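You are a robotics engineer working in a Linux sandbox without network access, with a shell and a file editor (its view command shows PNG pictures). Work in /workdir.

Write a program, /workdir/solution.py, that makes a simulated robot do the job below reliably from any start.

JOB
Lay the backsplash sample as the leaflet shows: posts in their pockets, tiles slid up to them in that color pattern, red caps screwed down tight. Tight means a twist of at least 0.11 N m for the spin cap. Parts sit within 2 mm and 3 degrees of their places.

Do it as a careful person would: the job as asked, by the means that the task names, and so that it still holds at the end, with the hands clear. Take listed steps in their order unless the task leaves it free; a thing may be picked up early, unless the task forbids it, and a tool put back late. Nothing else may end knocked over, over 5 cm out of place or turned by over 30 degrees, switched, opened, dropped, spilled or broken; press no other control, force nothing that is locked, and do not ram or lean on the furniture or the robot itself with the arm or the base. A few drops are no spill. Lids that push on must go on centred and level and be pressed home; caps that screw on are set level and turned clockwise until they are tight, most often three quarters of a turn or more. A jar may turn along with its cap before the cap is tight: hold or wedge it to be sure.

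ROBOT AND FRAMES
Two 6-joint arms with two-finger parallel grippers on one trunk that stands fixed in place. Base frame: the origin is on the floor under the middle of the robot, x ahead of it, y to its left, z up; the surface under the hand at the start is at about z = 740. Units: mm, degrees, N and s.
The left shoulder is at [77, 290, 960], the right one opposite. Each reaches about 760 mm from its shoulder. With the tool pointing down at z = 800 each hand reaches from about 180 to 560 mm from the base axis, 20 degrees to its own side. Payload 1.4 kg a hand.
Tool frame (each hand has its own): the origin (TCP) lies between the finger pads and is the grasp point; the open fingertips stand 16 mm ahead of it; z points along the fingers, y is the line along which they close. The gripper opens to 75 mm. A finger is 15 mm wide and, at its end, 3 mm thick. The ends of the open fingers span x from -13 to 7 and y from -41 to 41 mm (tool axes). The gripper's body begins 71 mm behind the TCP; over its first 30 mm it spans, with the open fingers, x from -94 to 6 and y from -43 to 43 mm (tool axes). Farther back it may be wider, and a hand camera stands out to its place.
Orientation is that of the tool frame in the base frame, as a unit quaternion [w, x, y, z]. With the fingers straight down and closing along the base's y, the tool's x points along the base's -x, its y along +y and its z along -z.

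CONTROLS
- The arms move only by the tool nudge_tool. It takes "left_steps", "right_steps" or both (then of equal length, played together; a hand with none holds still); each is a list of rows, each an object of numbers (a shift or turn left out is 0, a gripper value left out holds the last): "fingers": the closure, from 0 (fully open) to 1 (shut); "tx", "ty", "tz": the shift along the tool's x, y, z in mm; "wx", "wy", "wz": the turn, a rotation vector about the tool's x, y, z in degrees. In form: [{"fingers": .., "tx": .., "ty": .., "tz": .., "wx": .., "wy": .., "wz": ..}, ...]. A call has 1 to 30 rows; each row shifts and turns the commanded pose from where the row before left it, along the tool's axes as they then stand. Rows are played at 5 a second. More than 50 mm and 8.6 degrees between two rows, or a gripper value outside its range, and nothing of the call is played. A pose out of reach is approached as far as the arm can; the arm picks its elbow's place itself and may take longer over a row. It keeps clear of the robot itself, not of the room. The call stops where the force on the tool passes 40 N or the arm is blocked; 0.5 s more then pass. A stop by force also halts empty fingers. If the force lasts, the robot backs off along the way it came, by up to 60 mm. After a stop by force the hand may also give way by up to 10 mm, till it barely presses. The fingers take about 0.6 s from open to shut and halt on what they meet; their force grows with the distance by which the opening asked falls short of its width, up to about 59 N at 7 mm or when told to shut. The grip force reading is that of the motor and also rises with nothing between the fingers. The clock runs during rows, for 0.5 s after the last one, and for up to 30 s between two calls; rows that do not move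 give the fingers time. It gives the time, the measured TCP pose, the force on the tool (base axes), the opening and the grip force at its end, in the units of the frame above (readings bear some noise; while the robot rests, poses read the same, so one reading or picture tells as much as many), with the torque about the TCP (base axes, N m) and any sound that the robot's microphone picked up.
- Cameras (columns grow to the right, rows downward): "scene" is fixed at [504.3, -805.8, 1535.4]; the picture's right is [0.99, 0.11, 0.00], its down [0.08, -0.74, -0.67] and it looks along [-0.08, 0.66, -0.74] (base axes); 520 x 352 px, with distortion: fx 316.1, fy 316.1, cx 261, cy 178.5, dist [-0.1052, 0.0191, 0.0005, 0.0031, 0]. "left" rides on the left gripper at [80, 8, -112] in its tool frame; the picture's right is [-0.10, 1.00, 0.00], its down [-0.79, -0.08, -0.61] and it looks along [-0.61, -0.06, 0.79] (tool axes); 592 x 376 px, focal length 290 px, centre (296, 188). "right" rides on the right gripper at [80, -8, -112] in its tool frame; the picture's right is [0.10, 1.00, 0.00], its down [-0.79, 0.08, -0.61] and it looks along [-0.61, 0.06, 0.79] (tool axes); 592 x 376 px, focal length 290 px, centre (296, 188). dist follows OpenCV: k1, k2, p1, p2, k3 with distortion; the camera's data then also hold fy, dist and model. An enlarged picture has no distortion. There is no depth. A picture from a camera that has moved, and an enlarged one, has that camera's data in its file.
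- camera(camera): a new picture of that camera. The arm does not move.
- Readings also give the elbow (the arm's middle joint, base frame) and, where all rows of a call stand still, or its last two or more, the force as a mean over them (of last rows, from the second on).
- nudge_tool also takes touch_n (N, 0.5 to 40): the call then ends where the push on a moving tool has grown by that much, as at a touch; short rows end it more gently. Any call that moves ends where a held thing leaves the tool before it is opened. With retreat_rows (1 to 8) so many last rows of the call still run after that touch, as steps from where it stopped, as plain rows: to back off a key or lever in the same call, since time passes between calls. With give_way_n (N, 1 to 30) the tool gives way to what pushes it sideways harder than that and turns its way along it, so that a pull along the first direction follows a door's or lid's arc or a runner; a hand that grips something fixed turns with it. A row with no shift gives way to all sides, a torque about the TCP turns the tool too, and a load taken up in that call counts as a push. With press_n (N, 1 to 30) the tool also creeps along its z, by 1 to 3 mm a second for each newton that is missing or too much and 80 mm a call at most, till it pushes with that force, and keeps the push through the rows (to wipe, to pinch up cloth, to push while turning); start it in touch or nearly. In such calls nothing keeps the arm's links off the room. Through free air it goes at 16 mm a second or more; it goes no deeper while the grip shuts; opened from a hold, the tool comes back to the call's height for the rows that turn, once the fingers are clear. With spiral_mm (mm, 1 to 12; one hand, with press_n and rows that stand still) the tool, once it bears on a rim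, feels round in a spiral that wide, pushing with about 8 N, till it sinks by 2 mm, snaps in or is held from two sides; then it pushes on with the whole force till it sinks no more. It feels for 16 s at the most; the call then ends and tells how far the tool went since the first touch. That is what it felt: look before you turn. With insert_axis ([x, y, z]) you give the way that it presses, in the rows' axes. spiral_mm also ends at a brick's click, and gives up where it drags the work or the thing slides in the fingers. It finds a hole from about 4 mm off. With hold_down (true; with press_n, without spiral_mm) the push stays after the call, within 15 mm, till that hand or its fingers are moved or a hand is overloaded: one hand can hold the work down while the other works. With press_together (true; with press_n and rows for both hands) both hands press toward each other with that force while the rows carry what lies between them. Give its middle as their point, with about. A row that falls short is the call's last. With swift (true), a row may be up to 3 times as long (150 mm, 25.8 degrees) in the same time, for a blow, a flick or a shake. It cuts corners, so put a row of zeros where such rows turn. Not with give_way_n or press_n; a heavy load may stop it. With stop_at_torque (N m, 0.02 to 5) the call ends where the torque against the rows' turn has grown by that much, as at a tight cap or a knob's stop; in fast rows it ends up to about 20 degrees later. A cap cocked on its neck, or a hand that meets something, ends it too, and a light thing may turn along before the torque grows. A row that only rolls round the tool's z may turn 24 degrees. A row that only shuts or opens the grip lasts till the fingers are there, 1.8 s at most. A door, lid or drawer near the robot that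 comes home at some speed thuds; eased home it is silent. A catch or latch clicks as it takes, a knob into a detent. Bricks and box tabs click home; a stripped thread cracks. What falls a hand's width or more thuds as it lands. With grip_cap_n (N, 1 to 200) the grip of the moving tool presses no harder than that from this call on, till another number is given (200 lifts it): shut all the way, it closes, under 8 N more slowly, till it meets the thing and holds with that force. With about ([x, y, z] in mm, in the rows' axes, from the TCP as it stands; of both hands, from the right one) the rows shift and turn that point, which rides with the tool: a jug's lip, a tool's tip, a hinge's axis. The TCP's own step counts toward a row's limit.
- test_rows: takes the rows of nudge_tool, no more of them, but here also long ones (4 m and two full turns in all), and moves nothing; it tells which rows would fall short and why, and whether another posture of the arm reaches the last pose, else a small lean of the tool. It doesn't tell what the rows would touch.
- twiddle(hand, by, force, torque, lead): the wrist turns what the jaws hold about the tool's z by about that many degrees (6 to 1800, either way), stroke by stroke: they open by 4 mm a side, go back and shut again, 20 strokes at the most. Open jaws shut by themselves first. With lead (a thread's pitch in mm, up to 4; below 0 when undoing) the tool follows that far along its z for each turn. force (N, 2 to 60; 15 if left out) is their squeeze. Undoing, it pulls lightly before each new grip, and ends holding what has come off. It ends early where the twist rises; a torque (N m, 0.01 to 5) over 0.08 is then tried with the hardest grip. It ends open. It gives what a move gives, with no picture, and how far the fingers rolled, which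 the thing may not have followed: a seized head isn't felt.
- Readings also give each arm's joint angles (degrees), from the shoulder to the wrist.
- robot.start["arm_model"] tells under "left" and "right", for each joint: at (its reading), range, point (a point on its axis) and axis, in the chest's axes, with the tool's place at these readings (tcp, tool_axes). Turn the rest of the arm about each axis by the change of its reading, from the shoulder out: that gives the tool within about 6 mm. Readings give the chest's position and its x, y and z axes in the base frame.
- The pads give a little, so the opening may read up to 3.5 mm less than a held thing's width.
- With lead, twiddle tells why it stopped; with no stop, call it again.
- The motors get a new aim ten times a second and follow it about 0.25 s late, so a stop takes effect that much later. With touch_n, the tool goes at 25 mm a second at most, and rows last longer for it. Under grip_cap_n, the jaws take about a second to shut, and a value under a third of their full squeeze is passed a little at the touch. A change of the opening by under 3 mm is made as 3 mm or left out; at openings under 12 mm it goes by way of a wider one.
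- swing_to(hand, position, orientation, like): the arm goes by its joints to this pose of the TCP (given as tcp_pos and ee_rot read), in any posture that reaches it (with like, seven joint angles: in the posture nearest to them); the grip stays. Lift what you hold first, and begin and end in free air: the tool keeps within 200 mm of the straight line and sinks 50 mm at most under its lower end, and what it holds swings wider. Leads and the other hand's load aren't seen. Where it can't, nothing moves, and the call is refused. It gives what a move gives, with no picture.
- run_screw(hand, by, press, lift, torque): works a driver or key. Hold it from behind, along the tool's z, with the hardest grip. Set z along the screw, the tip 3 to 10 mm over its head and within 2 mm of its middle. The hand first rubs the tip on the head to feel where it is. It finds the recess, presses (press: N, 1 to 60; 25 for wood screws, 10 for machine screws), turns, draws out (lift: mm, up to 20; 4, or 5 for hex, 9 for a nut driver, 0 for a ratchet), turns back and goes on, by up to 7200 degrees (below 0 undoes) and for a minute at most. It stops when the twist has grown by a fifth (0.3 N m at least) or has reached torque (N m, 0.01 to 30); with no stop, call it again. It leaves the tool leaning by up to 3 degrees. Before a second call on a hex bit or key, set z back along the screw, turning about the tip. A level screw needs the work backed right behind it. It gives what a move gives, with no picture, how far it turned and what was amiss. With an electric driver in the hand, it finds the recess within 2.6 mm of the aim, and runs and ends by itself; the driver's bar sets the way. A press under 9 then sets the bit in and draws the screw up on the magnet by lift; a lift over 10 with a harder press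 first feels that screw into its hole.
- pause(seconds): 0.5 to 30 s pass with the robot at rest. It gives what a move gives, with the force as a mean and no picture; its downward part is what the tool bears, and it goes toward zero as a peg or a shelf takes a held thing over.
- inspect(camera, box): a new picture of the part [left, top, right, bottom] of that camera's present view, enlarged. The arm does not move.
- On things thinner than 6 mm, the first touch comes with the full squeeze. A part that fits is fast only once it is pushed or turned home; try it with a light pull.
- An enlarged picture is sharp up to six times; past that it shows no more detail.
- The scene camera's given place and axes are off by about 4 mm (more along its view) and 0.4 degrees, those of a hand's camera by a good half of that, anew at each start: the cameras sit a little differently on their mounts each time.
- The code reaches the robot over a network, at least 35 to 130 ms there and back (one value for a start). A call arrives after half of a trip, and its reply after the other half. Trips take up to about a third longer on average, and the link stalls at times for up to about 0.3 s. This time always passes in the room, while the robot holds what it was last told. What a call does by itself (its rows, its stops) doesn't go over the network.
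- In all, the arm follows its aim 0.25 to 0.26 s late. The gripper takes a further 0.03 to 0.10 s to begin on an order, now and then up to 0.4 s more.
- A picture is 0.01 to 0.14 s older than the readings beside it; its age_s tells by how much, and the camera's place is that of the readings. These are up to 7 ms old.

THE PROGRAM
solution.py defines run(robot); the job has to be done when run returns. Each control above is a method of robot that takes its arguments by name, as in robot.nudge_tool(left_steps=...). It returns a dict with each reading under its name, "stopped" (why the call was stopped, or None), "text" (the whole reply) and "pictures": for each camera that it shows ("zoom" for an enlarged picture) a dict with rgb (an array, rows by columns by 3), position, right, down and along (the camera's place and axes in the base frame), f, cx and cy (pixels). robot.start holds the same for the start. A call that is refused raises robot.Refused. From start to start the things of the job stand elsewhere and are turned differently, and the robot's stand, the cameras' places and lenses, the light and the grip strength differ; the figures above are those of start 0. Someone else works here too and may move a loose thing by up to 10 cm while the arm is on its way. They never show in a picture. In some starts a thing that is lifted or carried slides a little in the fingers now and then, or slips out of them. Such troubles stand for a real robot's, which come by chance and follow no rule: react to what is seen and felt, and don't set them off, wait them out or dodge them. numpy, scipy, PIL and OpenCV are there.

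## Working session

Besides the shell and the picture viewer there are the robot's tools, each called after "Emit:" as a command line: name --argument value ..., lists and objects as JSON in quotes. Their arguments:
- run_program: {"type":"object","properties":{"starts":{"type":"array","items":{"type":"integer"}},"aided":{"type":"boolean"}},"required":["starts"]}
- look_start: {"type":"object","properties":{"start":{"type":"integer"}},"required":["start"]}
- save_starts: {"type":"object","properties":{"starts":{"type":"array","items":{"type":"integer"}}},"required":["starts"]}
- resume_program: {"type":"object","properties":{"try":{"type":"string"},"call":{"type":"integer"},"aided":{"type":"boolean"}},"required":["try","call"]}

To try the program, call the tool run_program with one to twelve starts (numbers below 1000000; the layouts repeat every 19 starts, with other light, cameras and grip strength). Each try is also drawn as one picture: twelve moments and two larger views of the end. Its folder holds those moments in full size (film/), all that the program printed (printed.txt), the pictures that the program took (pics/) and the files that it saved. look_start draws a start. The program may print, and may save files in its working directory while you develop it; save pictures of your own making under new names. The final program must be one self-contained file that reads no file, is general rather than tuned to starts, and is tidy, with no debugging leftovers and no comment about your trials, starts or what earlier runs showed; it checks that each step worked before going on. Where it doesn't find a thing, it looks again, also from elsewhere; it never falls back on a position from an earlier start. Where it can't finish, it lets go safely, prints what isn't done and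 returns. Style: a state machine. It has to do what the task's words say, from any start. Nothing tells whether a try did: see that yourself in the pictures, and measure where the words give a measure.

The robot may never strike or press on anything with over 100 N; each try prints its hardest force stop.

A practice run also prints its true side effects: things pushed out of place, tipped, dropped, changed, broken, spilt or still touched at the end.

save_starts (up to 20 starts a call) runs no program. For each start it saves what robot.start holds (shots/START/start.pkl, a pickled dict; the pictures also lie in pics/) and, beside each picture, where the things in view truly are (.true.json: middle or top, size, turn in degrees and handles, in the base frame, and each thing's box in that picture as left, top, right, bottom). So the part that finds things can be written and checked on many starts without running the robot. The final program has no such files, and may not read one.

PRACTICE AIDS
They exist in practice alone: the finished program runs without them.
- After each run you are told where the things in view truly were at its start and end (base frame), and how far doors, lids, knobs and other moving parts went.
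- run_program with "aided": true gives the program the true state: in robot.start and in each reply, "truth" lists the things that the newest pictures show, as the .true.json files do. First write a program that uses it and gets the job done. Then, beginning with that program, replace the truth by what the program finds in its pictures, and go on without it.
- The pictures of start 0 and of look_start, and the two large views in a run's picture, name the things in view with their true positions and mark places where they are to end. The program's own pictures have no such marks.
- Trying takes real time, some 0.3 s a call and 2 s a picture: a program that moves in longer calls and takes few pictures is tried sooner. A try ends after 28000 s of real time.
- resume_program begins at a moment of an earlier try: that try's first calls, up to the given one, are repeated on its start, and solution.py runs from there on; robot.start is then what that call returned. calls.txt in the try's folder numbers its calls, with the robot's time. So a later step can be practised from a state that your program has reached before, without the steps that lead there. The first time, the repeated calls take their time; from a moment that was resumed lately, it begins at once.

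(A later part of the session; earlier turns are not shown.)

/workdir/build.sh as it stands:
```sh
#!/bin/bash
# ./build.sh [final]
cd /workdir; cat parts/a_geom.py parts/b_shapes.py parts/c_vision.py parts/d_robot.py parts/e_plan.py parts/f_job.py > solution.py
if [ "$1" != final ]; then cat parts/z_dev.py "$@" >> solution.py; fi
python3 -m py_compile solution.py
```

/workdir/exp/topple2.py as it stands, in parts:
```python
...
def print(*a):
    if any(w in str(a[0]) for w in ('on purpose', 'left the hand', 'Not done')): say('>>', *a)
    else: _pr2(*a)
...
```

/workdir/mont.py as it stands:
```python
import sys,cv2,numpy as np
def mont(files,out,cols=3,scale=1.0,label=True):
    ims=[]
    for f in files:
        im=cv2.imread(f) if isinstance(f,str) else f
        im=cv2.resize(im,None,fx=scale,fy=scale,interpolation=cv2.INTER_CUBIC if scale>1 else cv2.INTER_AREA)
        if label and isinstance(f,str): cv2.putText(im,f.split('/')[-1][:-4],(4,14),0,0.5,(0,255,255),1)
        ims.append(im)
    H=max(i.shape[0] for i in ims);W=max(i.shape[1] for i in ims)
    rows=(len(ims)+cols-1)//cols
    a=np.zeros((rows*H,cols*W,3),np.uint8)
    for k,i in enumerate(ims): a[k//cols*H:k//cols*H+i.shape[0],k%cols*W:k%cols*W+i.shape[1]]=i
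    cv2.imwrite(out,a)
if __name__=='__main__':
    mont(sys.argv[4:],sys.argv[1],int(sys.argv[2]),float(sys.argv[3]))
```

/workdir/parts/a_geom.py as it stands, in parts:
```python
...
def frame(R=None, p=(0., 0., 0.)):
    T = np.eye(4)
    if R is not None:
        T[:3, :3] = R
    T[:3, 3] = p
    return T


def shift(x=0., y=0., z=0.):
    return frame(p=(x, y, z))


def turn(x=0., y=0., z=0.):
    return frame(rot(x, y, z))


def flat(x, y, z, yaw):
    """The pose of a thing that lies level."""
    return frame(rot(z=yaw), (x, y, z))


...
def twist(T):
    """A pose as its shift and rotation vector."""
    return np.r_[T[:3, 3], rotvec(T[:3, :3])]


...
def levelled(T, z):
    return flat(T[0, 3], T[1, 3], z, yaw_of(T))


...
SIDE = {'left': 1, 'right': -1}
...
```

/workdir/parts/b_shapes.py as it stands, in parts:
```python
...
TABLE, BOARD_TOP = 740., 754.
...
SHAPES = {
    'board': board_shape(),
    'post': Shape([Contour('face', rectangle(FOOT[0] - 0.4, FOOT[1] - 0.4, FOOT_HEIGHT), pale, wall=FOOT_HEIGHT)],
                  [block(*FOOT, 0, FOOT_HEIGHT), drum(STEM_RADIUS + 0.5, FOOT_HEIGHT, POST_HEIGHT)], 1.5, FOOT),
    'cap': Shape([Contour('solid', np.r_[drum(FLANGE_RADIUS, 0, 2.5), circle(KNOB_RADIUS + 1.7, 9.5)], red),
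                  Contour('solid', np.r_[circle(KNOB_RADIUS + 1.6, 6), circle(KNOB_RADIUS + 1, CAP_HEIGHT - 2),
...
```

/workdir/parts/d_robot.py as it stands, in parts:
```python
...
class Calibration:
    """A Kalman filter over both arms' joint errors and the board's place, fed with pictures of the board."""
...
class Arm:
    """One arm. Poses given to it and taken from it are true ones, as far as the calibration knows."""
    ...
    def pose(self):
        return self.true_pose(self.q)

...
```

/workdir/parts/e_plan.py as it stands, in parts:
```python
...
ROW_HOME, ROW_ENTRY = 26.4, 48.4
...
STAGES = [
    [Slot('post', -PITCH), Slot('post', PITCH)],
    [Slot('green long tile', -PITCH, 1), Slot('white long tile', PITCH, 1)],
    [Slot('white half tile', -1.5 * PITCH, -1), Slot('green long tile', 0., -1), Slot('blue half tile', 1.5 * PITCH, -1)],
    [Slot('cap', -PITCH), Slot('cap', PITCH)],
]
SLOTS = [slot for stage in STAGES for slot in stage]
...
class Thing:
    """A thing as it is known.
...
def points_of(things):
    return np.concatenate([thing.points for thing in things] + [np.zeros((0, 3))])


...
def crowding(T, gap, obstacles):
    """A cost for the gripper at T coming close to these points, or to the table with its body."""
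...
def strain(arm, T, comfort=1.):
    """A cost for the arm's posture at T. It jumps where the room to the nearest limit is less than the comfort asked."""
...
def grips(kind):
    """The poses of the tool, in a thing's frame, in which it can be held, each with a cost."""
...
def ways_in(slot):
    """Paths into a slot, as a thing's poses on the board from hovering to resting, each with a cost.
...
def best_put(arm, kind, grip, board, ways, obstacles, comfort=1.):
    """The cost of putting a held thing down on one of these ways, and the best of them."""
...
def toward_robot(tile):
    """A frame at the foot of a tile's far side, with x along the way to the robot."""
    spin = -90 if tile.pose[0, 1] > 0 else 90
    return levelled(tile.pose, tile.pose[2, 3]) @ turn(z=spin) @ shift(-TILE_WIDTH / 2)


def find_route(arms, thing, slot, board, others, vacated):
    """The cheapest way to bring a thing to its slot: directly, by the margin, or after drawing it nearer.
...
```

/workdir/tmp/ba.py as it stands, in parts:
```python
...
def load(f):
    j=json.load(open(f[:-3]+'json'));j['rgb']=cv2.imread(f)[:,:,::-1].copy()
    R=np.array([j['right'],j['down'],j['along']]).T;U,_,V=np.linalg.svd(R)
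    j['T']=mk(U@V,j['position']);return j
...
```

```bash
cd /workdir; ls runs/043_start219/pics | sed -n '1,400p' | grep png | tr '\n' ' '; cat tmp/off.py; cat tmp/rp.py; cat parts/z_dev.py
```

```text
000_left.png 000_right.png 000_scene.png 003_left.png 007_left.png 010_left.png 016_right.png 020_right.png 023_right.png 027_right.png 029_zoom.png 040_zoom.png 041_right.png 046_zoom.png 047_right.png 056_right.png 057_zoom.png 064_left.png 066_zoom.png 079_zoom.png 080_left.png 084_zoom.png 085_left.png 090_zoom.png 091_left.png 100_left.png 101_zoom.png 107_right.png 110_zoom.png 119_zoom.png 120_right.png 124_zoom.png 125_right.png 129_zoom.png 130_right.png 138_right.png 139_zoom.png 143_right.png 149_left.png 153_zoom.png 160_zoom.png 161_left.png 168_zoom.png 169_left.png 173_zoom.png 174_left.png 184_right.png 186_zoom.png 193_zoom.png 194_right.png 198_zoom.png 199_right.png 207_right.png 208_zoom.png 212_right.png 220_right.png 221_zoom.png 227_left.png 230_zoom.png 240_left.png 242_zoom.png 250_zoom.png 251_left.png 255_zoom.png 256_left.png 262_zoom.png 263_left.png 269_zoom.png 270_left.png 273_zoom.png 274_left.png 282_left.png 283_zoom.png 286_left.png 294_left.png 295_zoom.png 301_right.png 303_zoom.png 311_zoom.png 312_right.png 316_zoom.png 317_right.png 322_zoom.png 323_right.png 331_right.png 332_zoom.png 335_right.png 337_zoom.png 343_zoom.png 344_right.png 348_zoom.png 349_right.png 354_zoom.png 355_right.png 357_zoom.png 358_right.png 366_right.png 367_zoom.png 370_right.png 381_right.png 382_zoom.png 386_right.png 389_zoom.png 398_right.png 403_zoom.png 410_zoom.png 411_right.png 414_zoom.png 415_right.png 423_right.png 424_zoom.png 427_right.png 437_right.png 438_zoom.png 448_left.png 452_left.png 456_left.png 460_left.png 465_left.png import sys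,json,glob,pickle,os
sys.path.insert(0,'/workdir')
from mont import mont
for p in ('a_geom','b_shapes','c_vision','d_robot','e_plan','f_job'): exec(open(f'/workdir/parts/{p}.py').read())
np.set_printoptions(precision=2,suppress=True,linewidth=190)
def reading_pose(r,h):
    q=r[h+'_ee_rot']; return frame(Rotation.from_quat([q[1],q[2],q[3],q[0]]).as_matrix(),r[h+'_tcp_pos'])
def loadpic(f):
    j=json.load(open(f[:-3]+'json'));j['rgb']=cv2.imread(f)[:,:,::-1].copy()
    R=np.array([j['right'],j['down'],j['along']]).T;U,_,V=np.linalg.svd(R)
    j['T']=frame(U@V,j['position']);return j
class FakeArm:
    def __init__(s,h,cal=None): s.hand=h;s.cal=cal;s.mount=None
    def true_pose(s,q): return forward(s.hand,q+(joint_error(q,s.cal.state[s.cal.TERMS[s.hand]]) if s.cal else 0))
def oldrun(run):
    log=pickle.load(open(run+'/log.pkl','rb'));cal=Calibration();arms={h:FakeArm(h,cal) for h in SIDE};views=[];truth={}
    files=[f for f in sorted(glob.glob(run+'/pics/*.png')) if '/000_' not in f];k=0
    for l in log:
        for t in l['r'].get('truth',[]): truth[(t['name'],tuple(t['centre']))]=t
        if 'left_tcp_pos' in l['r']: r=l['r']
        if l['name'] in('camera','inspect'):
            f=files[k];k+=1;h=l['args']['camera']
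            if h=='scene': continue
            j=loadpic(f);a=arms[h];a.q=inverse(h,reading_pose(r,h));a.gap=r[h+'_finger_gap']
            if a.mount is None: a.mount=inv(reading_pose(r,h))@j['T']
            v=View(j,a);v.file=f;v.given=inv(reading_pose(r,h))@j['T'];views.append(v)
    return arms,views,list(truth.values())
def draw(view,items,im=None,mask=True):
    if im is None:
        im=np.uint8(view.rgb[:,:,::-1]).copy()
        if mask: cv2.drawContours(im,cv2.findContours(view.hidden(),cv2.RETR_LIST,cv2.CHAIN_APPROX_NONE)[0],-1,(255,0,255),1)
    for kind,f in items:
        sh=SHAPES[kind];T=inv(view.camera)@f.pose
        for c in sh.contours:
            P,n=trace(c,T,view,sh.spacing*1.3);S=apply(T,P)
            for u in view.project(S[S[:,2]>30]):
                if 0<=u[0]<im.shape[1] and 0<=u[1]<im.shape[0]: im[int(u[1]):int(u[1])+1+(view.f>400),int(u[0]):int(u[0])+1+(view.f>400)]=(0,0,255) if kind!="cap" else (255,255,0)
        u=view.project(T[:3,3]);cv2.putText(im,'%s %.2f'%(kind[:7],f.support),(int(u[0])-20,int(u[1])),0,.4,(0,0,0),1)
    return im
def startview(run,h,arm):
    st=pickle.load(open(run+'/start.pkl','rb')) if os.path.exists(run+'/start.pkl') else pickle.load(open('/workdir/shots/0/start.pkl','rb'))
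    j=loadpic(f'{run}/pics/000_{h}.png');T=reading_pose(st,h);arm.q=inverse(h,T);arm.gap=st[h+'_finger_gap'];arm.mount=inv(T)@j['T'];arm.mount[:3,3]=(80,8*SIDE[h],-112)
    v=View(j,arm);f=fit(finger_shape(v.gap),[v],v.tool,(2,2,2,.25,.25,.25),(6,4,2,1),masks=[np.zeros((376,592),np.uint8)])
    arm.mount=inv(f.pose)@v.camera;return f
class Frozen:
    cast=np.ones(3,np.float32)
    def __init__(s,d): s.d=d;s.hand=d['hand'];s.mount=d['mount'];s.q=d['q'];s.gap=d['gap']
    def true_pose(s,q): return s.d['tool']
def getlog(run): return pickle.load(open(f'/workdir/runs/{run}/log.pkl','rb'))
def getview(run,n,L=None,d=None):
    L=L or getlog(run);v=L['views'][n]
    return View(dict(rgb=cv2.imread(f'/workdir/runs/{run}/v{n:03d}.png')[:,:,::-1].copy(),f=v['f'],cx=v['centre'][0],cy=v['centre'][1]),Frozen(d or v))
def overlay(run,n,L=None,last=2):
    L=L or getlog(run);F=[f for f in L['fits'] if f['kind'] and any(v['n']==n for v in f['views'])];im=None
    best={}
    for f in F: best[(f['kind'],tuple(np.round(f['res']['pose'][:2,3]/25)))]=f
    for f in best.values():
        v=getview(run,n,L,[v for v in f['views'] if v['n']==n][0]);im=draw(v,[(f['kind'],Fit(**f['res']))],im)
    if im is None: im=draw(getview(run,n,L),[])
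    cv2.putText(im,f'{run[4:]} {n}',(4,14),0,.5,(0,255,255),1);return im
# views of a final-build run, with the calibration of a dev run on the same start
from off import *
def setup(dev,at=None):
    S=pickle.load(open(f'/workdir/runs/{dev}/snaps.pkl','rb'));n=max(k for k in S if at is None or k<=at);s=S[n][1]
    cal=Calibration();cal.__dict__.update(s['cal']);arms={}
    for d in s['arms']:
        a=Arm.__new__(Arm);a.__dict__.update(d);a.calibration=cal;arms[a.hand]=a
    return cal,arms
def given_mount(dev,h):
    L=getlog(dev);last=None
    files=[f for f in sorted(glob.glob(f'/workdir/runs/{dev}/pics/*.png')) if '/000_' not in f];k=0
    for l in L['log']:
        if 'left_tcp_pos' in l['r']: last=l['r']
        if l['name'] in('camera','inspect'):
            f=files[k];k+=1
            if l['args']['camera']==h and l['name']=='camera': return inv(reading_pose(last,h))@loadpic(f)['T']
def fview(run,name,arm,M,gap):
    j=loadpic(f'/workdir/runs/{run}/pics/{name}.png');arm.q=inverse(arm.hand,j['T']@inv(M));arm.gap=gap
    return View(j,arm)


# ---- development harness
import pickle, os, sys, time, traceback, copy
np.set_printoptions(precision=1, suppress=True, linewidth=200)
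LOGF = []
class Spy:
    def __init__(s, robot):
        s.robot = robot; s.start = robot.start; s.Refused = robot.Refused; s.log = []; s.t = robot.start.get('t', 0); s.n = 0
    def __getattr__(s, name):
        if name.startswith('__'): raise AttributeError(name)
        def f(**k):
            s.n += 1
            r = getattr(s.robot, name)(**k); s.t = r.get('t', s.t)
            s.log.append(dict(n=s.n, name=name, args=k, r={a: b for a, b in r.items() if a != 'pictures'}))
            extra = {a: b for a, b in r.items() if not a.startswith(('left', 'right', 'chest')) and a not in ('t', 'text', 'pictures', 'truth', 'stopped')}
            extra = {a: b for a, b in extra.items() if name == 'nudge_tool' or name == 'swing_to'}
            extra.update({a: b for a, b in r.items() if 'out of reach' in a})
            if extra or r.get('stopped'): say('!!', name, extra, r.get('stopped'))
            return r
        return f
    def __reduce__(s): return (get_spy, ())
def get_spy(): return SPY
FITS = []
_fit = fit
def fit(shape, v, guess, spread, reaches, mask):
    r = _fit(shape, v, guess, spread, reaches, mask)
    kind = [k for k, s in SHAPES.items() if s is shape]
    FITS.append(dict(kind=kind[0] if kind else None, guess=guess, spread=spread, reaches=reaches, res=r.__dict__,
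                     views=[dict(n=v.n, hand=v.arm.hand, q=v.q, gap=v.gap, tool=v.tool, mount=v.arm.mount.copy(), f=v.f)]))
    return r
_view_init = View.__init__
def _vi(self, picture, arm):
    _view_init(self, picture, arm); self.n = SPY.n
    cv2.imwrite('v%03d.png' % self.n if self.n else 'v000%s.png' % arm.hand, np.asarray(picture['rgb'])[:, :, ::-1])
    VIEWS[self.n] = dict(f=self.f, centre=self.centre, hand=arm.hand, q=self.q, gap=self.gap, tool=self.tool, mount=arm.mount.copy())
View.__init__ = _vi
VIEWS = {}; MOVES = []; SNAPS = {}
_glide = Arm.glide
def _gl(self, poses, *a, **k):
    q0 = self.q; _glide(self, poses, *a, **k)
    MOVES.append(dict(n=SPY.n, hand=self.hand, q0=q0, q=self.q, goal=self.joints_for(poses[-1]), cmd=inverse(self.hand, self.aim), miss=self.miss(poses[-1]), learn=True, bias=self.bias.copy()))
Arm.glide = _gl
def say(*a): LOGF.append(' '.join(['[%d %.0fs]' % (SPY.n, SPY.t)] + ['%.2f' % x if isinstance(x, float) else str(x) for x in a]))
_print = print
def print(*a):
    say('>>', *a)
    if 'is in place' not in str(a[0]): _print('[%d]' % SPY.n, *a)
def lastfit(): r = FITS[-1]['res']; return 's%.2f l%.0f' % (r['support'], r['length'])
def wrapm(name, after=None, before=None):
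    old = getattr(Job, name)
    def f(self, *a, **k):
        if before: before(self, *a)
        r = old(self, *a, **k)
        if after: after(self, r, *a)
        return r
    setattr(Job, name, f)
def dumps(job):
    def enc(o):
        if isinstance(o, Arm): return ('Arm', o.hand)
        if isinstance(o, (Thing, Route, Slot)): return (type(o).__name__, id(o), {k: enc(v) for k, v in o.__dict__.items()})
        if isinstance(o, (list, set)): return (type(o).__name__, [enc(x) for x in o])
        if isinstance(o, Counter): return ('Counter', [(enc(k), v) for k, v in o.items()])
        if isinstance(o, dict): return ('dict', [(enc(k), enc(v)) for k, v in o.items()])
        return ('raw', copy.deepcopy(o))
    return dict(job={k: enc(v) for k, v in job.__dict__.items() if k not in ('robot', 'calibration', 'arms', 'survey')}, cal=copy.deepcopy(job.calibration.__dict__),
                arms=[copy.deepcopy({k: v for k, v in a.__dict__.items() if k not in ('robot', 'calibration', 'first_view', 'blind')}) for a in job.arms],
                pic=[(a.first_view.f, a.first_view.centre) for a in job.arms])
def loads(S, robot):
    job = Job.__new__(Job); job.robot = robot; job.calibration = Calibration(); job.calibration.__dict__.update(S['cal']); job.arms = []; seen = {}
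    for d, (f, c) in zip(S['arms'], S['pic']):
        a = Arm.__new__(Arm); a.__dict__.update(d); a.robot, a.calibration, a.blind = robot, job.calibration, {}
        a.first_view = View(dict(rgb=np.zeros((376, 592, 3), np.uint8), f=f, cx=c[0], cy=c[1]), a); job.arms.append(a)
    def dec(e):
        if e[0] == 'Arm': return [a for a in job.arms if a.hand == e[1]][0]
        if e[0] in ('Thing', 'Route', 'Slot'):
            if e[1] not in seen: seen[e[1]] = globals()[e[0]](**{k: dec(v) for k, v in e[2].items()})
            return seen[e[1]]
        if e[0] in ('list', 'set'): return {'list': list, 'set': set}[e[0]](dec(x) for x in e[1])
        if e[0] == 'Counter': return Counter({dec(k): v for k, v in e[1]})
        if e[0] == 'dict': return {dec(k): dec(v) for k, v in e[1]}
        return e[1]
    job.__dict__.update({k: dec(v) for k, v in S['job'].items()})
    return job
for st in State:
    def bef(self, st=st):
        SNAPS.setdefault(SPY.n, (st.name, dumps(self)))
        if st is not State.PLAN: say(st.name, self.arm.hand)
    wrapm(st.name.lower(), before=bef)
def descr(job, r):
    ro = job.route
    if r is State.APPROACH:
        g = ro.grip
        say('route', ro.slot, 'from', ro.thing.pose[:3, 3], 'cost', float(ro.cost), 'draw %d' % ro.draw if ro.arm is None else '%s grip %s pitch %.0f %s' % (ro.arm.hand, g[:3, 3], np.degrees(np.arcsin(g[2, 0])), 'ASIDE' * ro.aside))
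wrapm('plan', descr)
wrapm('survey', lambda j, r: say('board', j.board[:2, 3], yaw_of(j.board), [(t.kind[:7], *np.int32(t.pose[:3, 3]).tolist(), int(t.credit)) for t in j.loose()], 'rest', [(t.kind[:7], *np.int32(t.pose[:2, 3]).tolist(), int(t.credit)) for t in j.sightings if t not in j.loose()]))
wrapm('track', lambda j, r, t, *a: say(' track', t.kind[:7], None if r is None else twist(inv(t.pose) @ r), *['s%.2f l%.0f' % (f['res']['support'], f['res']['length']) for f in FITS[-12:] if f['views'][0]['n'] == SPY.n]))
wrapm('locate_board', lambda j, r, *a: say(' board', twist(inv(j.board) @ r), lastfit()))
wrapm('measure', lambda j, r, slot, *e: say(' MEASURE', slot, None if r is None else twist(inv(slot.home) @ r)))
wrapm('standoff', lambda j, r, slot: (say(' STANDOFF', slot, float(r)), OFFS.append('%.1f' % r)))
OFFS = []
if os.path.exists('/workdir/tmp/force_mend'):
    _so = Job.standoff
    def _forced(self, slot):
        r = _so(self, slot)
        return max(r, 1.3) if not self.mends[slot] and slot.x > 0 else r
    Job.standoff = _forced
_fs = find_shove
def find_shove(*a):
    r = _fs(*a); say(' shove', r[0].hand, r[1], 'tilt', 180 - tilt_of(r[2])); return r
_fk = find_strokes
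def find_strokes(*a):
    r = _fk(*a); say(' strokes', r[0].hand, 'tilt', 180 - tilt_of(r[1]), r[2], r[3]); return r
def dump():
    pickle.dump(dict(log=SPY.log, fits=FITS, views=VIEWS, moves=MOVES), open('log.pkl', 'wb')); pickle.dump(SNAPS, open('snaps.pkl', 'wb'))
    open('log.txt', 'w').write('\n'.join(LOGF) + '\n')
def report(truth):
    b = [t for t in truth if 'backer' in t['name']][0]; B = flat(*b['centre'][:2], BOARD_TOP, b['yaw']); out = []
    for t in truth:
        k = {'leveling post': 'post', 'spin cap': 'cap'}.get(t['name'], t['name'])
        if k not in SHAPES: continue
        p = apply(inv(B), t['centre']); s = min((s for s in SLOTS if s.kind == k), key=lambda s: norm(s.home[:2, 3] - p[:2]))
        out.append('%s %.1f %.1f z%.1f %s' % (str(s)[:14], *(p[:2] - s.home[:2, 3]), p[2], '' if k == 'cap' else 'y%.1f' % wrap(t['yaw'] - b['yaw'], 180)))
    say('TRUTH', '; '.join(out)); _print('; '.join(out)); _print('standoffs', *OFFS)
def run(robot):
    global SPY
    SPY = Spy(robot)
    try:
        if robot.start.get('t', 0) > 0.5:
            name, n = open('/workdir/tmp/resume.txt').read().split(); SPY.n = int(n)
            st, S = pickle.load(open(f'/workdir/runs/{name}/snaps.pkl', 'rb'))[int(n)]
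            job = loads(S, SPY); first = [getattr(job, st.lower())]; survey = job.survey
            job.survey = lambda: (first.pop() if first else survey)()
            if st == 'SURVEY': job.survey = survey
            job.run()
        else: Job(SPY).run()
        if 'truth' in robot.start: report(SPY.camera(camera='scene')['truth'])
    except Exception: say(traceback.format_exc()); traceback.print_exc(file=sys.stdout)
    finally: dump()
```

```bash
cd /workdir; python3 - <<'E'
import cv2,numpy as np
N=['301_right','311_zoom','312_right','316_zoom','317_right','322_zoom','323_right','331_right','332_zoom']
I=[]
for n in N:
    im=cv2.resize(cv2.imread(f'runs/043_start219/pics/{n}.png'),(480,305));cv2.putText(im,n,(4,14),0,.5,(0,255,255),1);I.append(im)
cv2.imwrite('tmp/m.png',np.vstack([np.hstack(I[i:i+3]) for i in (0,3,6)]))
E
cut -c1-200 runs/043_start219/calls.txt | sed -n 255,282p | tr '\n' ';'
```

```text
255 335.7 s nudge_tool;256 337.1 s nudge_tool;257 339.7 s nudge_tool;258 340.5 s swing_to;259 340.5 s camera;260 340.6 s inspect;261 347.7 s nudge_tool;262 348.5 s swing_to;263 352.6 s nudge_tool;264 353.4 s swing_to;265 353.5 s camera;266 355.1 s nudge_tool;267 355.1 s inspect;268 356.5 s nudge_tool;269 357.5 s nudge_tool;270 359.5 s nudge_tool;271 366.0 s nudge_tool;272 369.8 s nudge_tool;273 370.6 s swing_to;274 370.6 s inspect;275 370.7 s camera;276 372.1 s nudge_tool;277 373.1 s nudge_tool;278 374.1 s nudge_tool;279 374.1 s inspect;280 374.2 s camera;281 375.2 s nudge_tool;282 376.2 s nudge_tool;
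```

View /workdir/tmp/m.png

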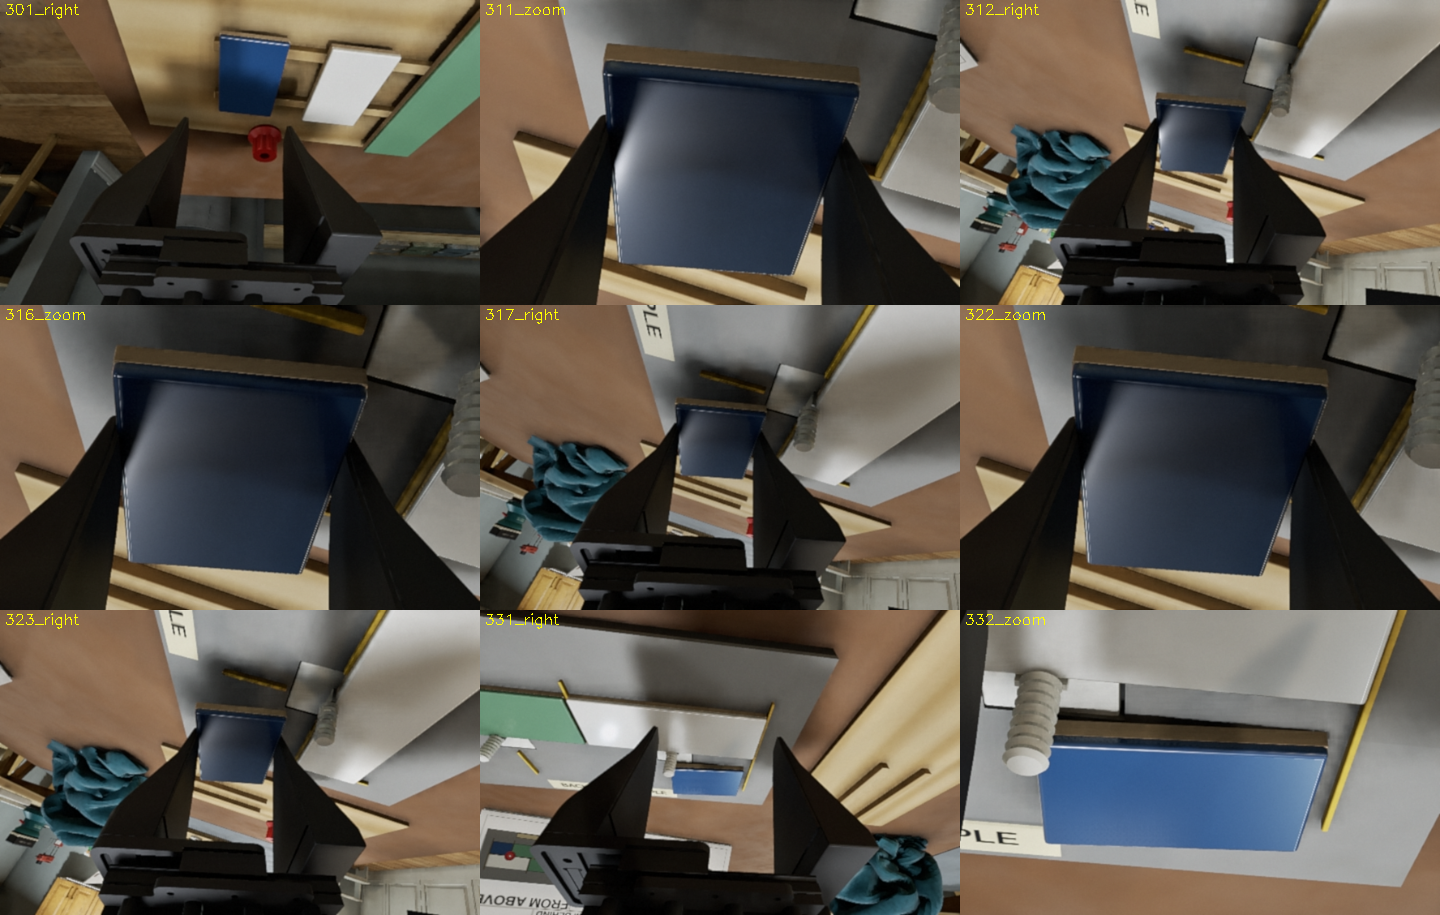

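```bash
cd /workdir; ./build.sh; cd tmp; cat > t104.py <<'E'
from off import *
cal=Calibration();arms=[]
for h in SIDE:
    a=Arm.__new__(Arm);a.hand=h;a.calibration=cal;a.caution=0;a.mount=frame(np.eye(3),(80,8*SIDE[h],-112));arms.append(a)
board=flat(545,-120,BOARD_TOP,91)
slot=STAGES[2][2]
tile=Thing(slot.kind,flat(588,-7,756,91)@turn(y=3))
for name,sl in (('early',SLOTS[:4]),('late',SLOTS[:6])):
    others=[Thing(s.kind,board@s.home) for s in sl];ob=points_of(others)
    print(name)
    for arm in arms:
        for g,c in grips(slot.kind):
            t=[(strain(arm,tile.pose@turn(z=s)@g),crowding(tile.pose@turn(z=s)@g,62,ob)) for s in (0,180)]
            p=best_put(arm,slot.kind,g,board,ways_in(slot),ob)
            if p[0]<np.inf or min(a for a,b in t)<np.inf: print(arm.hand,'pitch %.0f'%np.degrees(np.arcsin(g[2,0])),g[:3,3],np.array(t).ravel(),'put',p[0],None if p[1] is None else twist(p[1][-1]))
    r=find_route(arms,tile,slot,board,others,[]);print(r.cost,r.aside)
E
python3 t104.py
```

```text
early
left pitch 9 [14.75  0.   16.92] [ inf 0.    inf 2.44] put 34.49289859964824 [112.6  -47.55   3.97 -15.     0.     0.  ]
left pitch 17 [-1.02  0.   17.41] [inf 0.  inf 1.4] put 31.85036354173411 [112.6  -47.55   3.97 -15.     0.     0.  ]
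left pitch 17 [13.98  0.   17.41] [ inf 0.    inf 3.61] put 24.495737614645346 [112.6  -47.55   3.97 -15.     0.     0.  ]
left pitch 24 [-0.86  0.   17.59] [inf  0. inf inf] put 25.568588083837565 [112.6  -47.85   2.7  -12.     0.     0.  ]
left pitch 24 [-15.86   0.    17.59] [inf  0. inf  0.] put 35.59380552994713 [112.6  -47.55   3.97 -15.     0.     0.  ]
left pitch 24 [14.14  0.   17.59] [inf  0. inf inf] put 9.115192864295361 [112.6  -47.55   3.97 -15.     0.     0.  ]
right pitch 9 [-0.25  0.   16.92] [inf  0. inf  0.] put 27.682799322654034 [112.6  -47.85   2.7   -0.    18.82 179.01]
right pitch 9 [-15.25   0.    16.92] [inf  0. inf  0.] put 34.71116313762621 [112.6  -47.55   3.97  -0.    23.49 178.46]
right pitch 17 [-16.02   0.    17.41] [inf  0. inf  0.] put 27.474046744500804 [112.6  -47.85   2.7   -0.    18.82 179.01]
right pitch -18 [-0.06  0.   18.76] [inf  0. inf  0.] put 31.61987036192964 [112.6  -39.55   3.97 -15.     0.     0.  ]
right pitch -18 [-15.06   0.    18.76] [inf  0. inf  0.] put 17.119167707315444 [112.6  -39.55   3.97 -15.     0.     0.  ]
inf False
late
left pitch 9 [14.75  0.   16.92] [ inf 0.    inf 2.44] put 34.49289859964824 [112.6  -47.55   3.97 -15.     0.     0.  ]
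left pitch 17 [-1.02  0.   17.41] [inf 0.  inf 1.4] put 31.85036354173411 [112.6  -47.55   3.97 -15.     0.     0.  ]
left pitch 17 [13.98  0.   17.41] [ inf 0.    inf 3.61] put 24.495737614645346 [112.6  -47.55   3.97 -15.     0.     0.  ]
left pitch 24 [-0.86  0.   17.59] [inf  0. inf inf] put 25.568588083837565 [112.6  -47.85   2.7  -12.     0.     0.  ]
left pitch 24 [-15.86   0.    17.59] [inf  0. inf  0.] put 35.59380552994713 [112.6  -47.55   3.97 -15.     0.     0.  ]
left pitch 24 [14.14  0.   17.59] [inf  0. inf inf] put 9.115192864295361 [112.6  -47.55   3.97 -15.     0.     0.  ]
right pitch 9 [-0.25  0.   16.92] [inf  0. inf  0.] put 27.682799322654034 [112.6  -47.85   2.7   -0.    18.82 179.01]
right pitch 9 [-15.25   0.    16.92] [inf  0. inf  0.] put 34.71116313762621 [112.6  -47.55   3.97  -0.    23.49 178.46]
right pitch 17 [-16.02   0.    17.41] [inf  0. inf  0.] put 27.474046744500804 [112.6  -47.85   2.7   -0.    18.82 179.01]
right pitch -18 [-0.06  0.   18.76] [inf  0. inf  0.] put 31.61987036192964 [112.6  -39.55   3.97 -15.     0.     0.  ]
right pitch -18 [-15.06   0.    18.76] [inf  0. inf  0.] put 17.119167707315444 [112.6  -39.55   3.97 -15.     0.     0.  ]
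inf False
```

Emit:
run_program --starts '[219]' --aided true

```text
start 219: the program ran to its end; ended at 1139 s after 813 calls; force stops 0; side effects: none; picture: runs/044_start219/film.png
truly, at the start (base frame, mm): tile backer board middle [545.0, -120.0, 749.0], turned 91.0 degrees; green long tile middle [600.0, -473.0, 758.0], turned -98.0 degrees; white long tile middle [653.0, 188.0, 758.0], turned -92.0 degrees; green long tile middle [573.0, 191.0, 758.0], turned -92.0 degrees; white half tile middle [521.0, -462.0, 758.0], turned -98.0 degrees; blue half tile middle [441.0, -452.0, 758.0], turned -98.0 degrees; leveling post middle [442.0, 277.0, 764.0], turned 15.0 degrees; leveling post middle [354.0, -421.0, 764.0], turned 127.0 degrees; spin cap middle [506.0, 271.0, 760.0], turned 156.0 degrees; spin cap middle [457.0, -537.0, 760.0], turned -176.0 degrees; right tile board middle [486.0, -458.0, 747.0], turned -98.0 degrees
truly, at the end (base frame, mm): tile backer board middle [546.0, -120.0, 749.0], turned 91.0 degrees; green long tile middle [572.0, -120.0, 758.0], turned 91.0 degrees; white long tile middle [517.0, -44.0, 758.0], turned -90.0 degrees; green long tile middle [520.0, -197.0, 758.0], turned -89.0 degrees; white half tile middle [574.0, -234.0, 758.0], turned -89.0 degrees; blue half tile middle [570.0, -5.0, 758.0], turned 91.0 degrees; leveling post middle [545.0, -43.0, 768.0], turned -90.0 degrees; spin cap middle [545.0, -43.0, 776.0], turned -138.0 degrees; spin cap middle [547.0, -197.0, 776.0], turned -7.0 degrees; right tile board middle [486.0, -458.0, 747.0], turned -98.0 degrees; left tile board middle [538.0, 193.0, 747.0], turned -92.0 degrees
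[110] The right post does not sit as it should.
[747] The front right blue half tile stands 1.2 mm off.
[812] The sample is laid and both caps are tight.
front middle g -0.5 0.4 z4.0 y0.0; rear right whi 0.1 1.3 z4.0 y-1.0; rear left gree -0.1 0.9 z4.0 y0.0; front left whi 0.1 0.4 z4.0 y0.0; front right bl -0.0 0.4 z4.0 y0.0; right post 0.6 -0.3 z14.0 y-1.0; right cap 0.6 -0.3 z22.0 ; left cap -0.6 0.3 z22.0 
standoffs 0.5 -0.4 -0.6 0.5 1.2 0.7 1.0
```

```bash
cd /workdir; grep -n -A45 'route front right blue' runs/044_start219/log.txt | cut -c1-220 | head -120
```

```text
123:[292 368s] route front right blue half tile from [ 430.5 -449.6  751.2] cost 10.48 right grip [-15.1   0.   18.8] pitch -18 
124-[292 368s] APPROACH left
125-[297 381s] GRASP right
126-[300 384s]  track blue ha [ 2.1 -0.8  2.3 -0.1 -1.1 -0.5] s0.99 l231 s0.99 l231 s0.99 l231
127-[303 388s] PUT right
128-[307 399s]  track blue ha [-2.7 -0.5 -1.   0.1  2.1  0.2] s0.98 l159 s0.96 l159 s0.98 l159
129-[308 399s]  board [-1.  -0.6  1.   0.   0.3 -0.1] s1.00 l188
130-[312 403s]  track blue ha [ 0.1 -0.1 -0.1 -0.  -0.   0. ] s0.89 l147 s0.89 l147 s0.89 l147
131-[313 403s]  board [-1.3 -0.6  2.1  0.1  0.2 -0.4] s1.00 l268
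132-[319 408s]  track blue ha [ 0.  0. -0.  0. -0. -0.] s0.89 l147 s0.89 l147 s0.89 l147
133-[320 408s]  board [-0.6  0.4  0.6  0.1  0.1 -0.2] s1.00 l156
134-[324 416s] CHECK right
135-[327 422s]  board [ 0.7  0.5  0.4  0.1 -0.4  0. ] s1.00 l356
136-[328 422s]  track blue ha [ 0.  -4.8 -2.   2.  -0.2 -0.5] s0.51 l111 s0.51 l111 s0.51 l111 s0.61 l126 s0.61 l126 s0.97 l225 s0.51 l120 s0.51 l120 s0.97 l225 s0.46 l108 s0.45 l105 s0.45 l105
137-[328 422s]  MEASURE front right blue half tile [  0.  -26.   -2.    2.   -0.2  -0.5]
138-[328 422s] SLIDE right
139-[328 422s]  shove right 0.00 tilt 38.16
140-[331 427s]  board [ 0.8  0.1 -0.2  0.1  0.1 -0.2] s0.86 l120
141-[337 435s] CHECK right
142-[340 439s]  board [-1.2  0.  -0.2  0.1 -0.4 -0.1] s1.00 l240
143-[341 439s]  track blue ha [ 1.9 -4.4 -2.7  1.1 -0.4  0.2] s0.91 l186 s0.91 l186 s0.91 l186 s0.91 l186 s0.91 l186 s0.91 l186 s0.28 l60 s0.28 l60 s0.91 l186 s0.26 l54 s0.27 l54 s0.50 l96
144-[341 439s]  MEASURE front right blue half tile [ 1.9 -4.4 -2.7  1.1 -0.4  0.2]
145-[341 439s] SLIDE right
146-[341 439s]  shove right 0.00 tilt 32.11
147-[344 444s]  board [-1.6 -0.1  0.6  0.4 -0.1 -0.1] s0.97 l148
148-[349 450s] CHECK right
149-[352 454s]  board [-0.7 -0.2  0.  -0.  -0.4 -0. ] s1.00 l236
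150-[353 454s]  track blue ha [ 1.5 -2.9 -2.5  1.2 -0.3  0.7] s0.91 l186 s0.91 l186 s0.91 l186 s0.31 l66 s0.91 l186 s0.91 l186 s0.30 l63 s0.30 l63 s0.91 l186 s0.24 l48 s0.24 l48 s0.48 l90
151-[353 454s]  MEASURE front right blue half tile [ 1.5 -2.9 -2.5  1.2 -0.3  0.7]
152-[353 454s] >> The front right blue half tile is in place.
153-[353 454s] route front left white half tile from [ 514.3 -455.5  754.4] cost 3.36 right grip [-0.8  0.  17.7] pitch 0 
154-[353 454s] APPROACH right
155-[356 463s] GRASP right
156-[358 465s]  track white h [ 0.7 -0.4 -1.2 -0.1 -0.2 -0.1] s1.00 l231 s1.00 l231 s1.00 l231
157-[361 470s] PUT right
158-[364 474s]  track white h [-0.3 -0.1  0.9  0.1 -0.2  0. ] s1.00 l156 s1.00 l156 s0.76 l114
159-[365 474s]  board [ 0.5 -0.4 -1.3  0.2  0.2  0.1] s0.97 l232
160-[372 481s]  track white h [ 0.1  0.1 -0.1  0.1 -0.1  0.1] s1.00 l153 s1.00 l153 s1.00 l153
161-[373 481s]  board [ 1.   0.8 -1.  -0.   0.1  0.3] s1.00 l152
162-[378 485s]  track white h [-0. -0.  0.  0. -0. -0.] s1.00 l153 s1.00 l153 s1.00 l153
163-[379 485s]  board [ 1.9  0.6 -0.8 -0.   0.   0.3] s1.00 l176
164-[383 494s] CHECK right
165-[386 499s]  board [ 0.9  1.3 -0.3  0.2  0.1  0.2] s0.96 l216
166-[387 499s]  track white h [ 0.4 -3.8 -1.6  0.2 -0.   0.2] s0.55 l108 s0.55 l108 s0.55 l108 s0.52 l120 s0.47 l108 s0.97 l225 s0.54 l120 s0.55 l120 s0.97 l225 s0.54 l102 s0.54 l102 s0.54 l102
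167-[387 499s]  MEASURE front left white half tile [  0.4 -25.8  -1.6   0.2  -0.    0.2]
168-[387 499s] SLIDE right
```

```bash
cd /workdir/tmp; ls ../shots | tr '\n' ' '; cat lay.py | head -40; cat ed.py; cat ../exp/late.py
```

```text
0 1 10 11 12 13 14 15 16 17 18 2 3 4 5 6 7 8 9 import sys,json
sys.path.insert(0,'/workdir/src')
from kin0 import *
def layout(s):
    seen={}
    for c in ['scene','left','right']:
        for t in json.load(open(f'/workdir/shots/{s}/pics/000_{c}.true.json'))['things']:
            if any(w in t['name'] for w in ['tile','leveling','spin cap']): seen[(t['name'],tuple(t['centre']))]=t
    return list(seen.values())
def margin(h,T):
    q=ik(h,T)
    if q is None: return -99
    lo=LO.copy();lo[2]=22
    return min((q-lo).min(),(HI-q).min())
def sub(f,a,b,n=1):
    s=open('/workdir/parts/'+f).read(); assert s.count(a)>=1,(f,a); open('/workdir/parts/'+f,'w').write(s.replace(a,b) if n==0 else s.replace(a,b,n))
def swap(f,start,end,new):
    s=open('/workdir/parts/'+f).read(); i=s.index(start); j=s.index(end,i) if end else len(s); open('/workdir/parts/'+f,'w').write(s[:i]+new+s[j:])


# experiment: with all tiles laid, the board's estimate is thrown off, and the second cap is let fall over the tiles
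RNG = np.random.default_rng(); COUNT = Counter()
_tick = Job.tick
def _dtick(self, slot):
    r = _tick(self, slot)
    if len(self.done) == 7:
        d = RNG.choice([-1, 1]) * RNG.uniform(15, 40)
        self.calibration.state[26:28] += d * self.board[:2, 0]; print('THROWN OFF by %.0f after %d' % (d, len(self.done)))
    return r
Job.tick = _dtick
def cap_truth(robot):
    return [(t['centre'], t.get('tilt')) for t in robot.camera(camera='scene').get('truth', []) if t['name'] == 'spin cap']
_put = Job.put
def _dput(self):
    if self.fumbles or len(self.done) < 8 or COUNT['drops'] >= 2: return _put(self)
    COUNT['drops'] += 1; self.tries = 0
    arm = self.arm
    for _ in range(500):
        p = apply(self.board, (RNG.uniform(-150, 150), RNG.uniform(-45, 45), 85))
        T = tool_pose(p, RNG.uniform(-180, 180), RNG.choice([-1, 1]) * RNG.uniform(42, 55) * (COUNT['drops'] - 1))
        if p[0] > 280 and strain(arm, T) < 3 and crowding(T, 60., points_of(self.others())) == 0: break
    arm.travel(T, CRUISE + 20)
    arm.release(60.); self.robot.pause(seconds=2)
    print('DROP', cap_truth(self.robot))
    raise Setback('dropped on purpose')
Job.put = _dput
wrapm('stand_up', lambda j, r: print('STOOD', cap_truth(j.robot)))
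```

```bash
cd /workdir; grep -h "does not sit" runs/0[2-4]*/printed.txt | sed 's/^\[[0-9]*\] //' | sort | uniq -c; for f in runs/0[2-4]*/printed.txt; do if grep -q "tile does not sit" $f; then d=$(dirname $f); s=${d##*start}; echo $d layout $((s%19)) $(grep "tile does not sit" $f | sed 's/does not sit as it should.//' | tr '\n' ' '); fi; done
```

```text
      2 The front left white half tile does not sit as it should.
     34 The front middle green long tile does not sit as it should.
      7 The front right blue half tile does not sit as it should.
      4 The left cap does not sit as it should.
      7 The left post does not sit as it should.
      5 The rear left green long tile does not sit as it should.
     14 The rear right white long tile does not sit as it should.
      1 The right cap does not sit as it should.
     16 The right post does not sit as it should.
runs/022_start24 layout 5 [166] The rear left green long tile [220] The rear right white long tile [291] The rear left green long tile
runs/022_start26 layout 7 [188] The rear left green long tile [410] The front left white half tile [497] The front middle green long tile
runs/022_start30 layout 11 [242] The front right blue half tile [424] The front middle green long tile [448] The front middle green long tile [532] The front middle green long tile [556] The front middle green long tile [583] The front middle green long tile
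runs/022_start32 layout 13 [423] The front middle green long tile [452] The front middle green long tile [477] The front middle green long tile [503] The front middle green long tile [536] The front middle green long tile [561] The front middle green long tile [592] The front middle green long tile [618] The front middle green long tile [645] The front middle green long tile [673] The front middle green long tile [698] The front middle green long tile [723] The front middle green long tile [757] The front middle green long tile [786] The front middle green long tile
runs/023_start47 layout 9 [403] The front left white half tile
runs/023_start52 layout 14 [348] The front middle green long tile
runs/023_start53 layout 15 [224] The front right blue half tile [256] The front right blue half tile [284] The front right blue half tile
runs/025_start69 layout 12 [187] The rear right white long tile
runs/026_start85 layout 9 [439] The front middle green long tile
runs/027_start123 layout 9 [176] The rear left green long tile
runs/034_start176 layout 5 [329] The front middle green long tile
runs/035_start198 layout 8 The front middle green long tile The front middle green long tile The front middle green long tile The front middle green long tile The front middle green long tile The front middle green long tile
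runs/035_start199 layout 9 The front middle green long tile
runs/035_start202 layout 12 The rear right white long tile
runs/040_start10 layout 10 [295] The rear right white long tile [339] The rear right white long tile [396] The rear right white long tile [444] The rear right white long tile [505] The rear right white long tile [578] The rear right white long tile [665] The rear right white long tile [713] The rear right white long tile [769] The rear right white long tile
runs/040_start14 layout 14 [164] The rear right white long tile [189] The rear right white long tile [261] The front right blue half tile [290] The front right blue half tile
runs/040_start198 layout 8 [414] The front middle green long tile [445] The front middle green long tile
runs/040_start4 layout 4 [429] The front middle green long tile [455] The front middle green long tile
runs/043_start219 layout 10 The front right blue half tile
runs/043_start220 layout 11 The rear left green long tile
```

```bash
cd /workdir/tmp; cat > t105.py <<'E'
from off import *
from multiprocessing import Pool
def layout(s):
    seen={}
    for c in ['scene','left','right']:
        for t in json.load(open(f'/workdir/shots/{s}/pics/000_{c}.true.json'))['things']:
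            if any(w in t['name'] for w in ['tile','leveling','spin cap']): seen[(t['name'],tuple(t['centre']))]=t
    return list(seen.values())
cal=Calibration();arms=[]
for h in SIDE:
    a=Arm.__new__(Arm);a.hand=h;a.calibration=cal;a.caution=0;a.mount=frame(np.eye(3),(80,8*SIDE[h],-112));arms.append(a)
def work(s):
    L=layout(s);b=[t for t in L if 'backer' in t['name']][0];board=flat(*b['centre'][:2],BOARD_TOP,b['yaw'])
    tiles=sorted([Thing(t['name'],flat(*t['centre'][:2],BOARD_TOP,t['yaw'])) for t in L if t['name'] in SHAPES],key=lambda t:t.pose[0,3])
    laid=[Thing(x.kind,board@x.home) for x in SLOTS[:2]];out='%2d %s:'%(s,np.int32([*b['centre'][:2],b['yaw']]));vac=[]
    for slot in (SLOTS[2],SLOTS[3],SLOTS[6],SLOTS[4],SLOTS[5]):
        t=next((t for t in tiles if t.kind==slot.kind),None)
        if t is None: out+=' ?';continue
        tiles.remove(t)
        for _ in range(3):
            r=find_route(arms,t,slot,board,laid+tiles,vac)
            if r.cost==np.inf: break
            if r.draw: t.pose=shift(*toward_robot(t)[:3,0]*r.draw)@t.pose;continue
            way=best_put(r.arm,t.kind,r.grip,board,r.ways,points_of(laid+tiles))[1]
            if not r.aside: break
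            t=Thing(t.kind,levelled(board@way[-1],BOARD_TOP))
        vac.append(t.pose[:3,3])
        if r.cost==np.inf: out+=' | %s NONE'%slot.kind[:7];continue
        w=way[-1];lean=np.degrees(np.arcsin(w[1,2]));near=ROW_ENTRY-abs(w[1,3])>4
        re=find_route(arms,Thing(slot.kind,board@shift(slot.x,slot.row*45)),slot,board,laid+tiles,[]).cost
        out+=' | %s c%2.0f l%3.0f%s %s re%3.0f'%(slot.kind[:7],r.cost,lean,'N' if near else ' ','out' if (way[2][0,3]-way[1][0,3])*slot.x>0 else '   ',min(re,999))
        laid.append(Thing(slot.kind,board@slot.home))
    return out
with Pool(2) as p:
    for o in p.map(work,range(19)): print(o)
E
time python3 t105.py
```

```text
 0 [ 382 -107  -65]: | green l c 1 l  0      re  1 | white l c 1 l  0      re  1 | blue ha c 0 l  0      re  0 | white h c 0 l  0      re  0 | green l c 0 l  0      re  0
 1 [384 -96 -98]: | green l c 1 l  0      re  1 | white l c 1 l  0      re  1 | blue ha c 0 l  0      re  0 | white h c 0 l  0      re  0 | green l c 1 l  0      re  0
 2 [453  -5 103]: | green l c 2 l  0      re  1 | white l c 1 l  0      re  1 | blue ha c 1 l  0      re  0 | white h c 1 l  0      re  1 | green l c 2 l  0      re  1
 3 [ 317 -153   99]: | green l c 3 l  0      re  1 | white l c 1 l  0      re  1 | blue ha c 0 l  0      re  0 | white h c 0 l  0      re  0 | green l c 0 l  0      re  0
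 4 [534 -80 -80]: | green l c 9 l-12      re999 | white l c 7 l -9      re999 | blue ha c 0 l  0      re  0 | white h c 1 l  0      re  1 | green l c 0 l  0      re  0
 5 [ 402 -184   89]: | green l c 4 l  0      re  1 | white l c 1 l  0      re  1 | blue ha c 0 l  0      re  0 | white h c 0 l  0      re  0 | green l c 0 l  0      re  0
 6 [ 377  -16 -106]: | green l c 1 l  0      re  1 | white l c 2 l  0      re  1 | blue ha c 0 l  0      re  0 | white h c 1 l  0      re  0 | green l c 0 l  0      re  0
 7 [ 500 -162 -101]: | green l c 2 l  0      re  2 | white l c 1 l  0      re  1 | blue ha c 0 l  0      re  0 | white h c 1 l  0      re  1 | green l c 3 l  0      re  0
 8 [ 470 -111  103]: | green l c 1 l  0      re  1 | white l c 2 l  0      re  1 | blue ha c 2 l  0      re  2 | white h c 2 l  0      re  0 | green l c 1 l  0      re  0
 9 [540 -12 -84]: | green l c 4 l  0      re  6 | white l c 9 l-12      re999 | blue ha c 0 l  0      re  0 | white h c 1 l  0      re  1 | green l c 1 l  0      re  1
10 [ 545 -120   91]: | green l c 1 l  0      re  1 | white l NONE | blue ha c19 l 15N     re999 | white h c 4 l  6      re999 | green l c 6 l  3      re999
11 [ 405 -248  -90]: | green l c 2 l  0      re  1 | white l c 1 l  0      re  1 | blue ha c 0 l  0      re  0 | white h c 0 l  0      re  0 | green l c 1 l  0      re  0
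12 [363 -48 -99]: | green l c 1 l  0      re  1 | white l c 2 l  0      re  1 | blue ha c 0 l  0      re  0 | white h c 0 l  0      re  0 | green l c 0 l  0      re  0
13 [ 462 -225  -94]: | green l c 1 l  0      re  1 | white l c 1 l  0      re  1 | blue ha c 0 l  0      re  0 | white h c 0 l  0      re  0 | green l c 2 l  0      re  0
14 [374 -35  93]: | green l c 1 l  0      re  1 | white l c 1 l  0      re  1 | blue ha c 1 l  0      re  0 | white h c 0 l  0      re  0 | green l c 0 l  0      re  0
15 [ 448 -131    8]: | green l c 1 l  0      re  1 | white l c 6 l  6      re  1 | blue ha c 1 l  0      re  1 | white h c 1 l  0      re  0 | green l c 0 l  0      re  0
16 [447 -44 -13]: | green l c 1 l  0      re  1 | white l c 3 l  0      re  2 | blue ha c 1 l  0      re  1 | white h c 1 l  0      re  0 | green l c 0 l  0      re  0
17 [531 -49 -99]: | green l c11 l-15      re999 | white l c 3 l  0      re  3 | blue ha c 0 l  0      re  0 | white h c 1 l  0      re  1 | green l c 1 l  0      re  1
18 [ 465 -118   85]: | green l c 1 l  0      re  1 | white l NONE | blue ha c 3 l  0      re  4 | white h c 0 l  0      re  0 | green l c 0 l  0      re  0
real	1m4.264s
user	1m52.583s
sys	0m1.586s
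```

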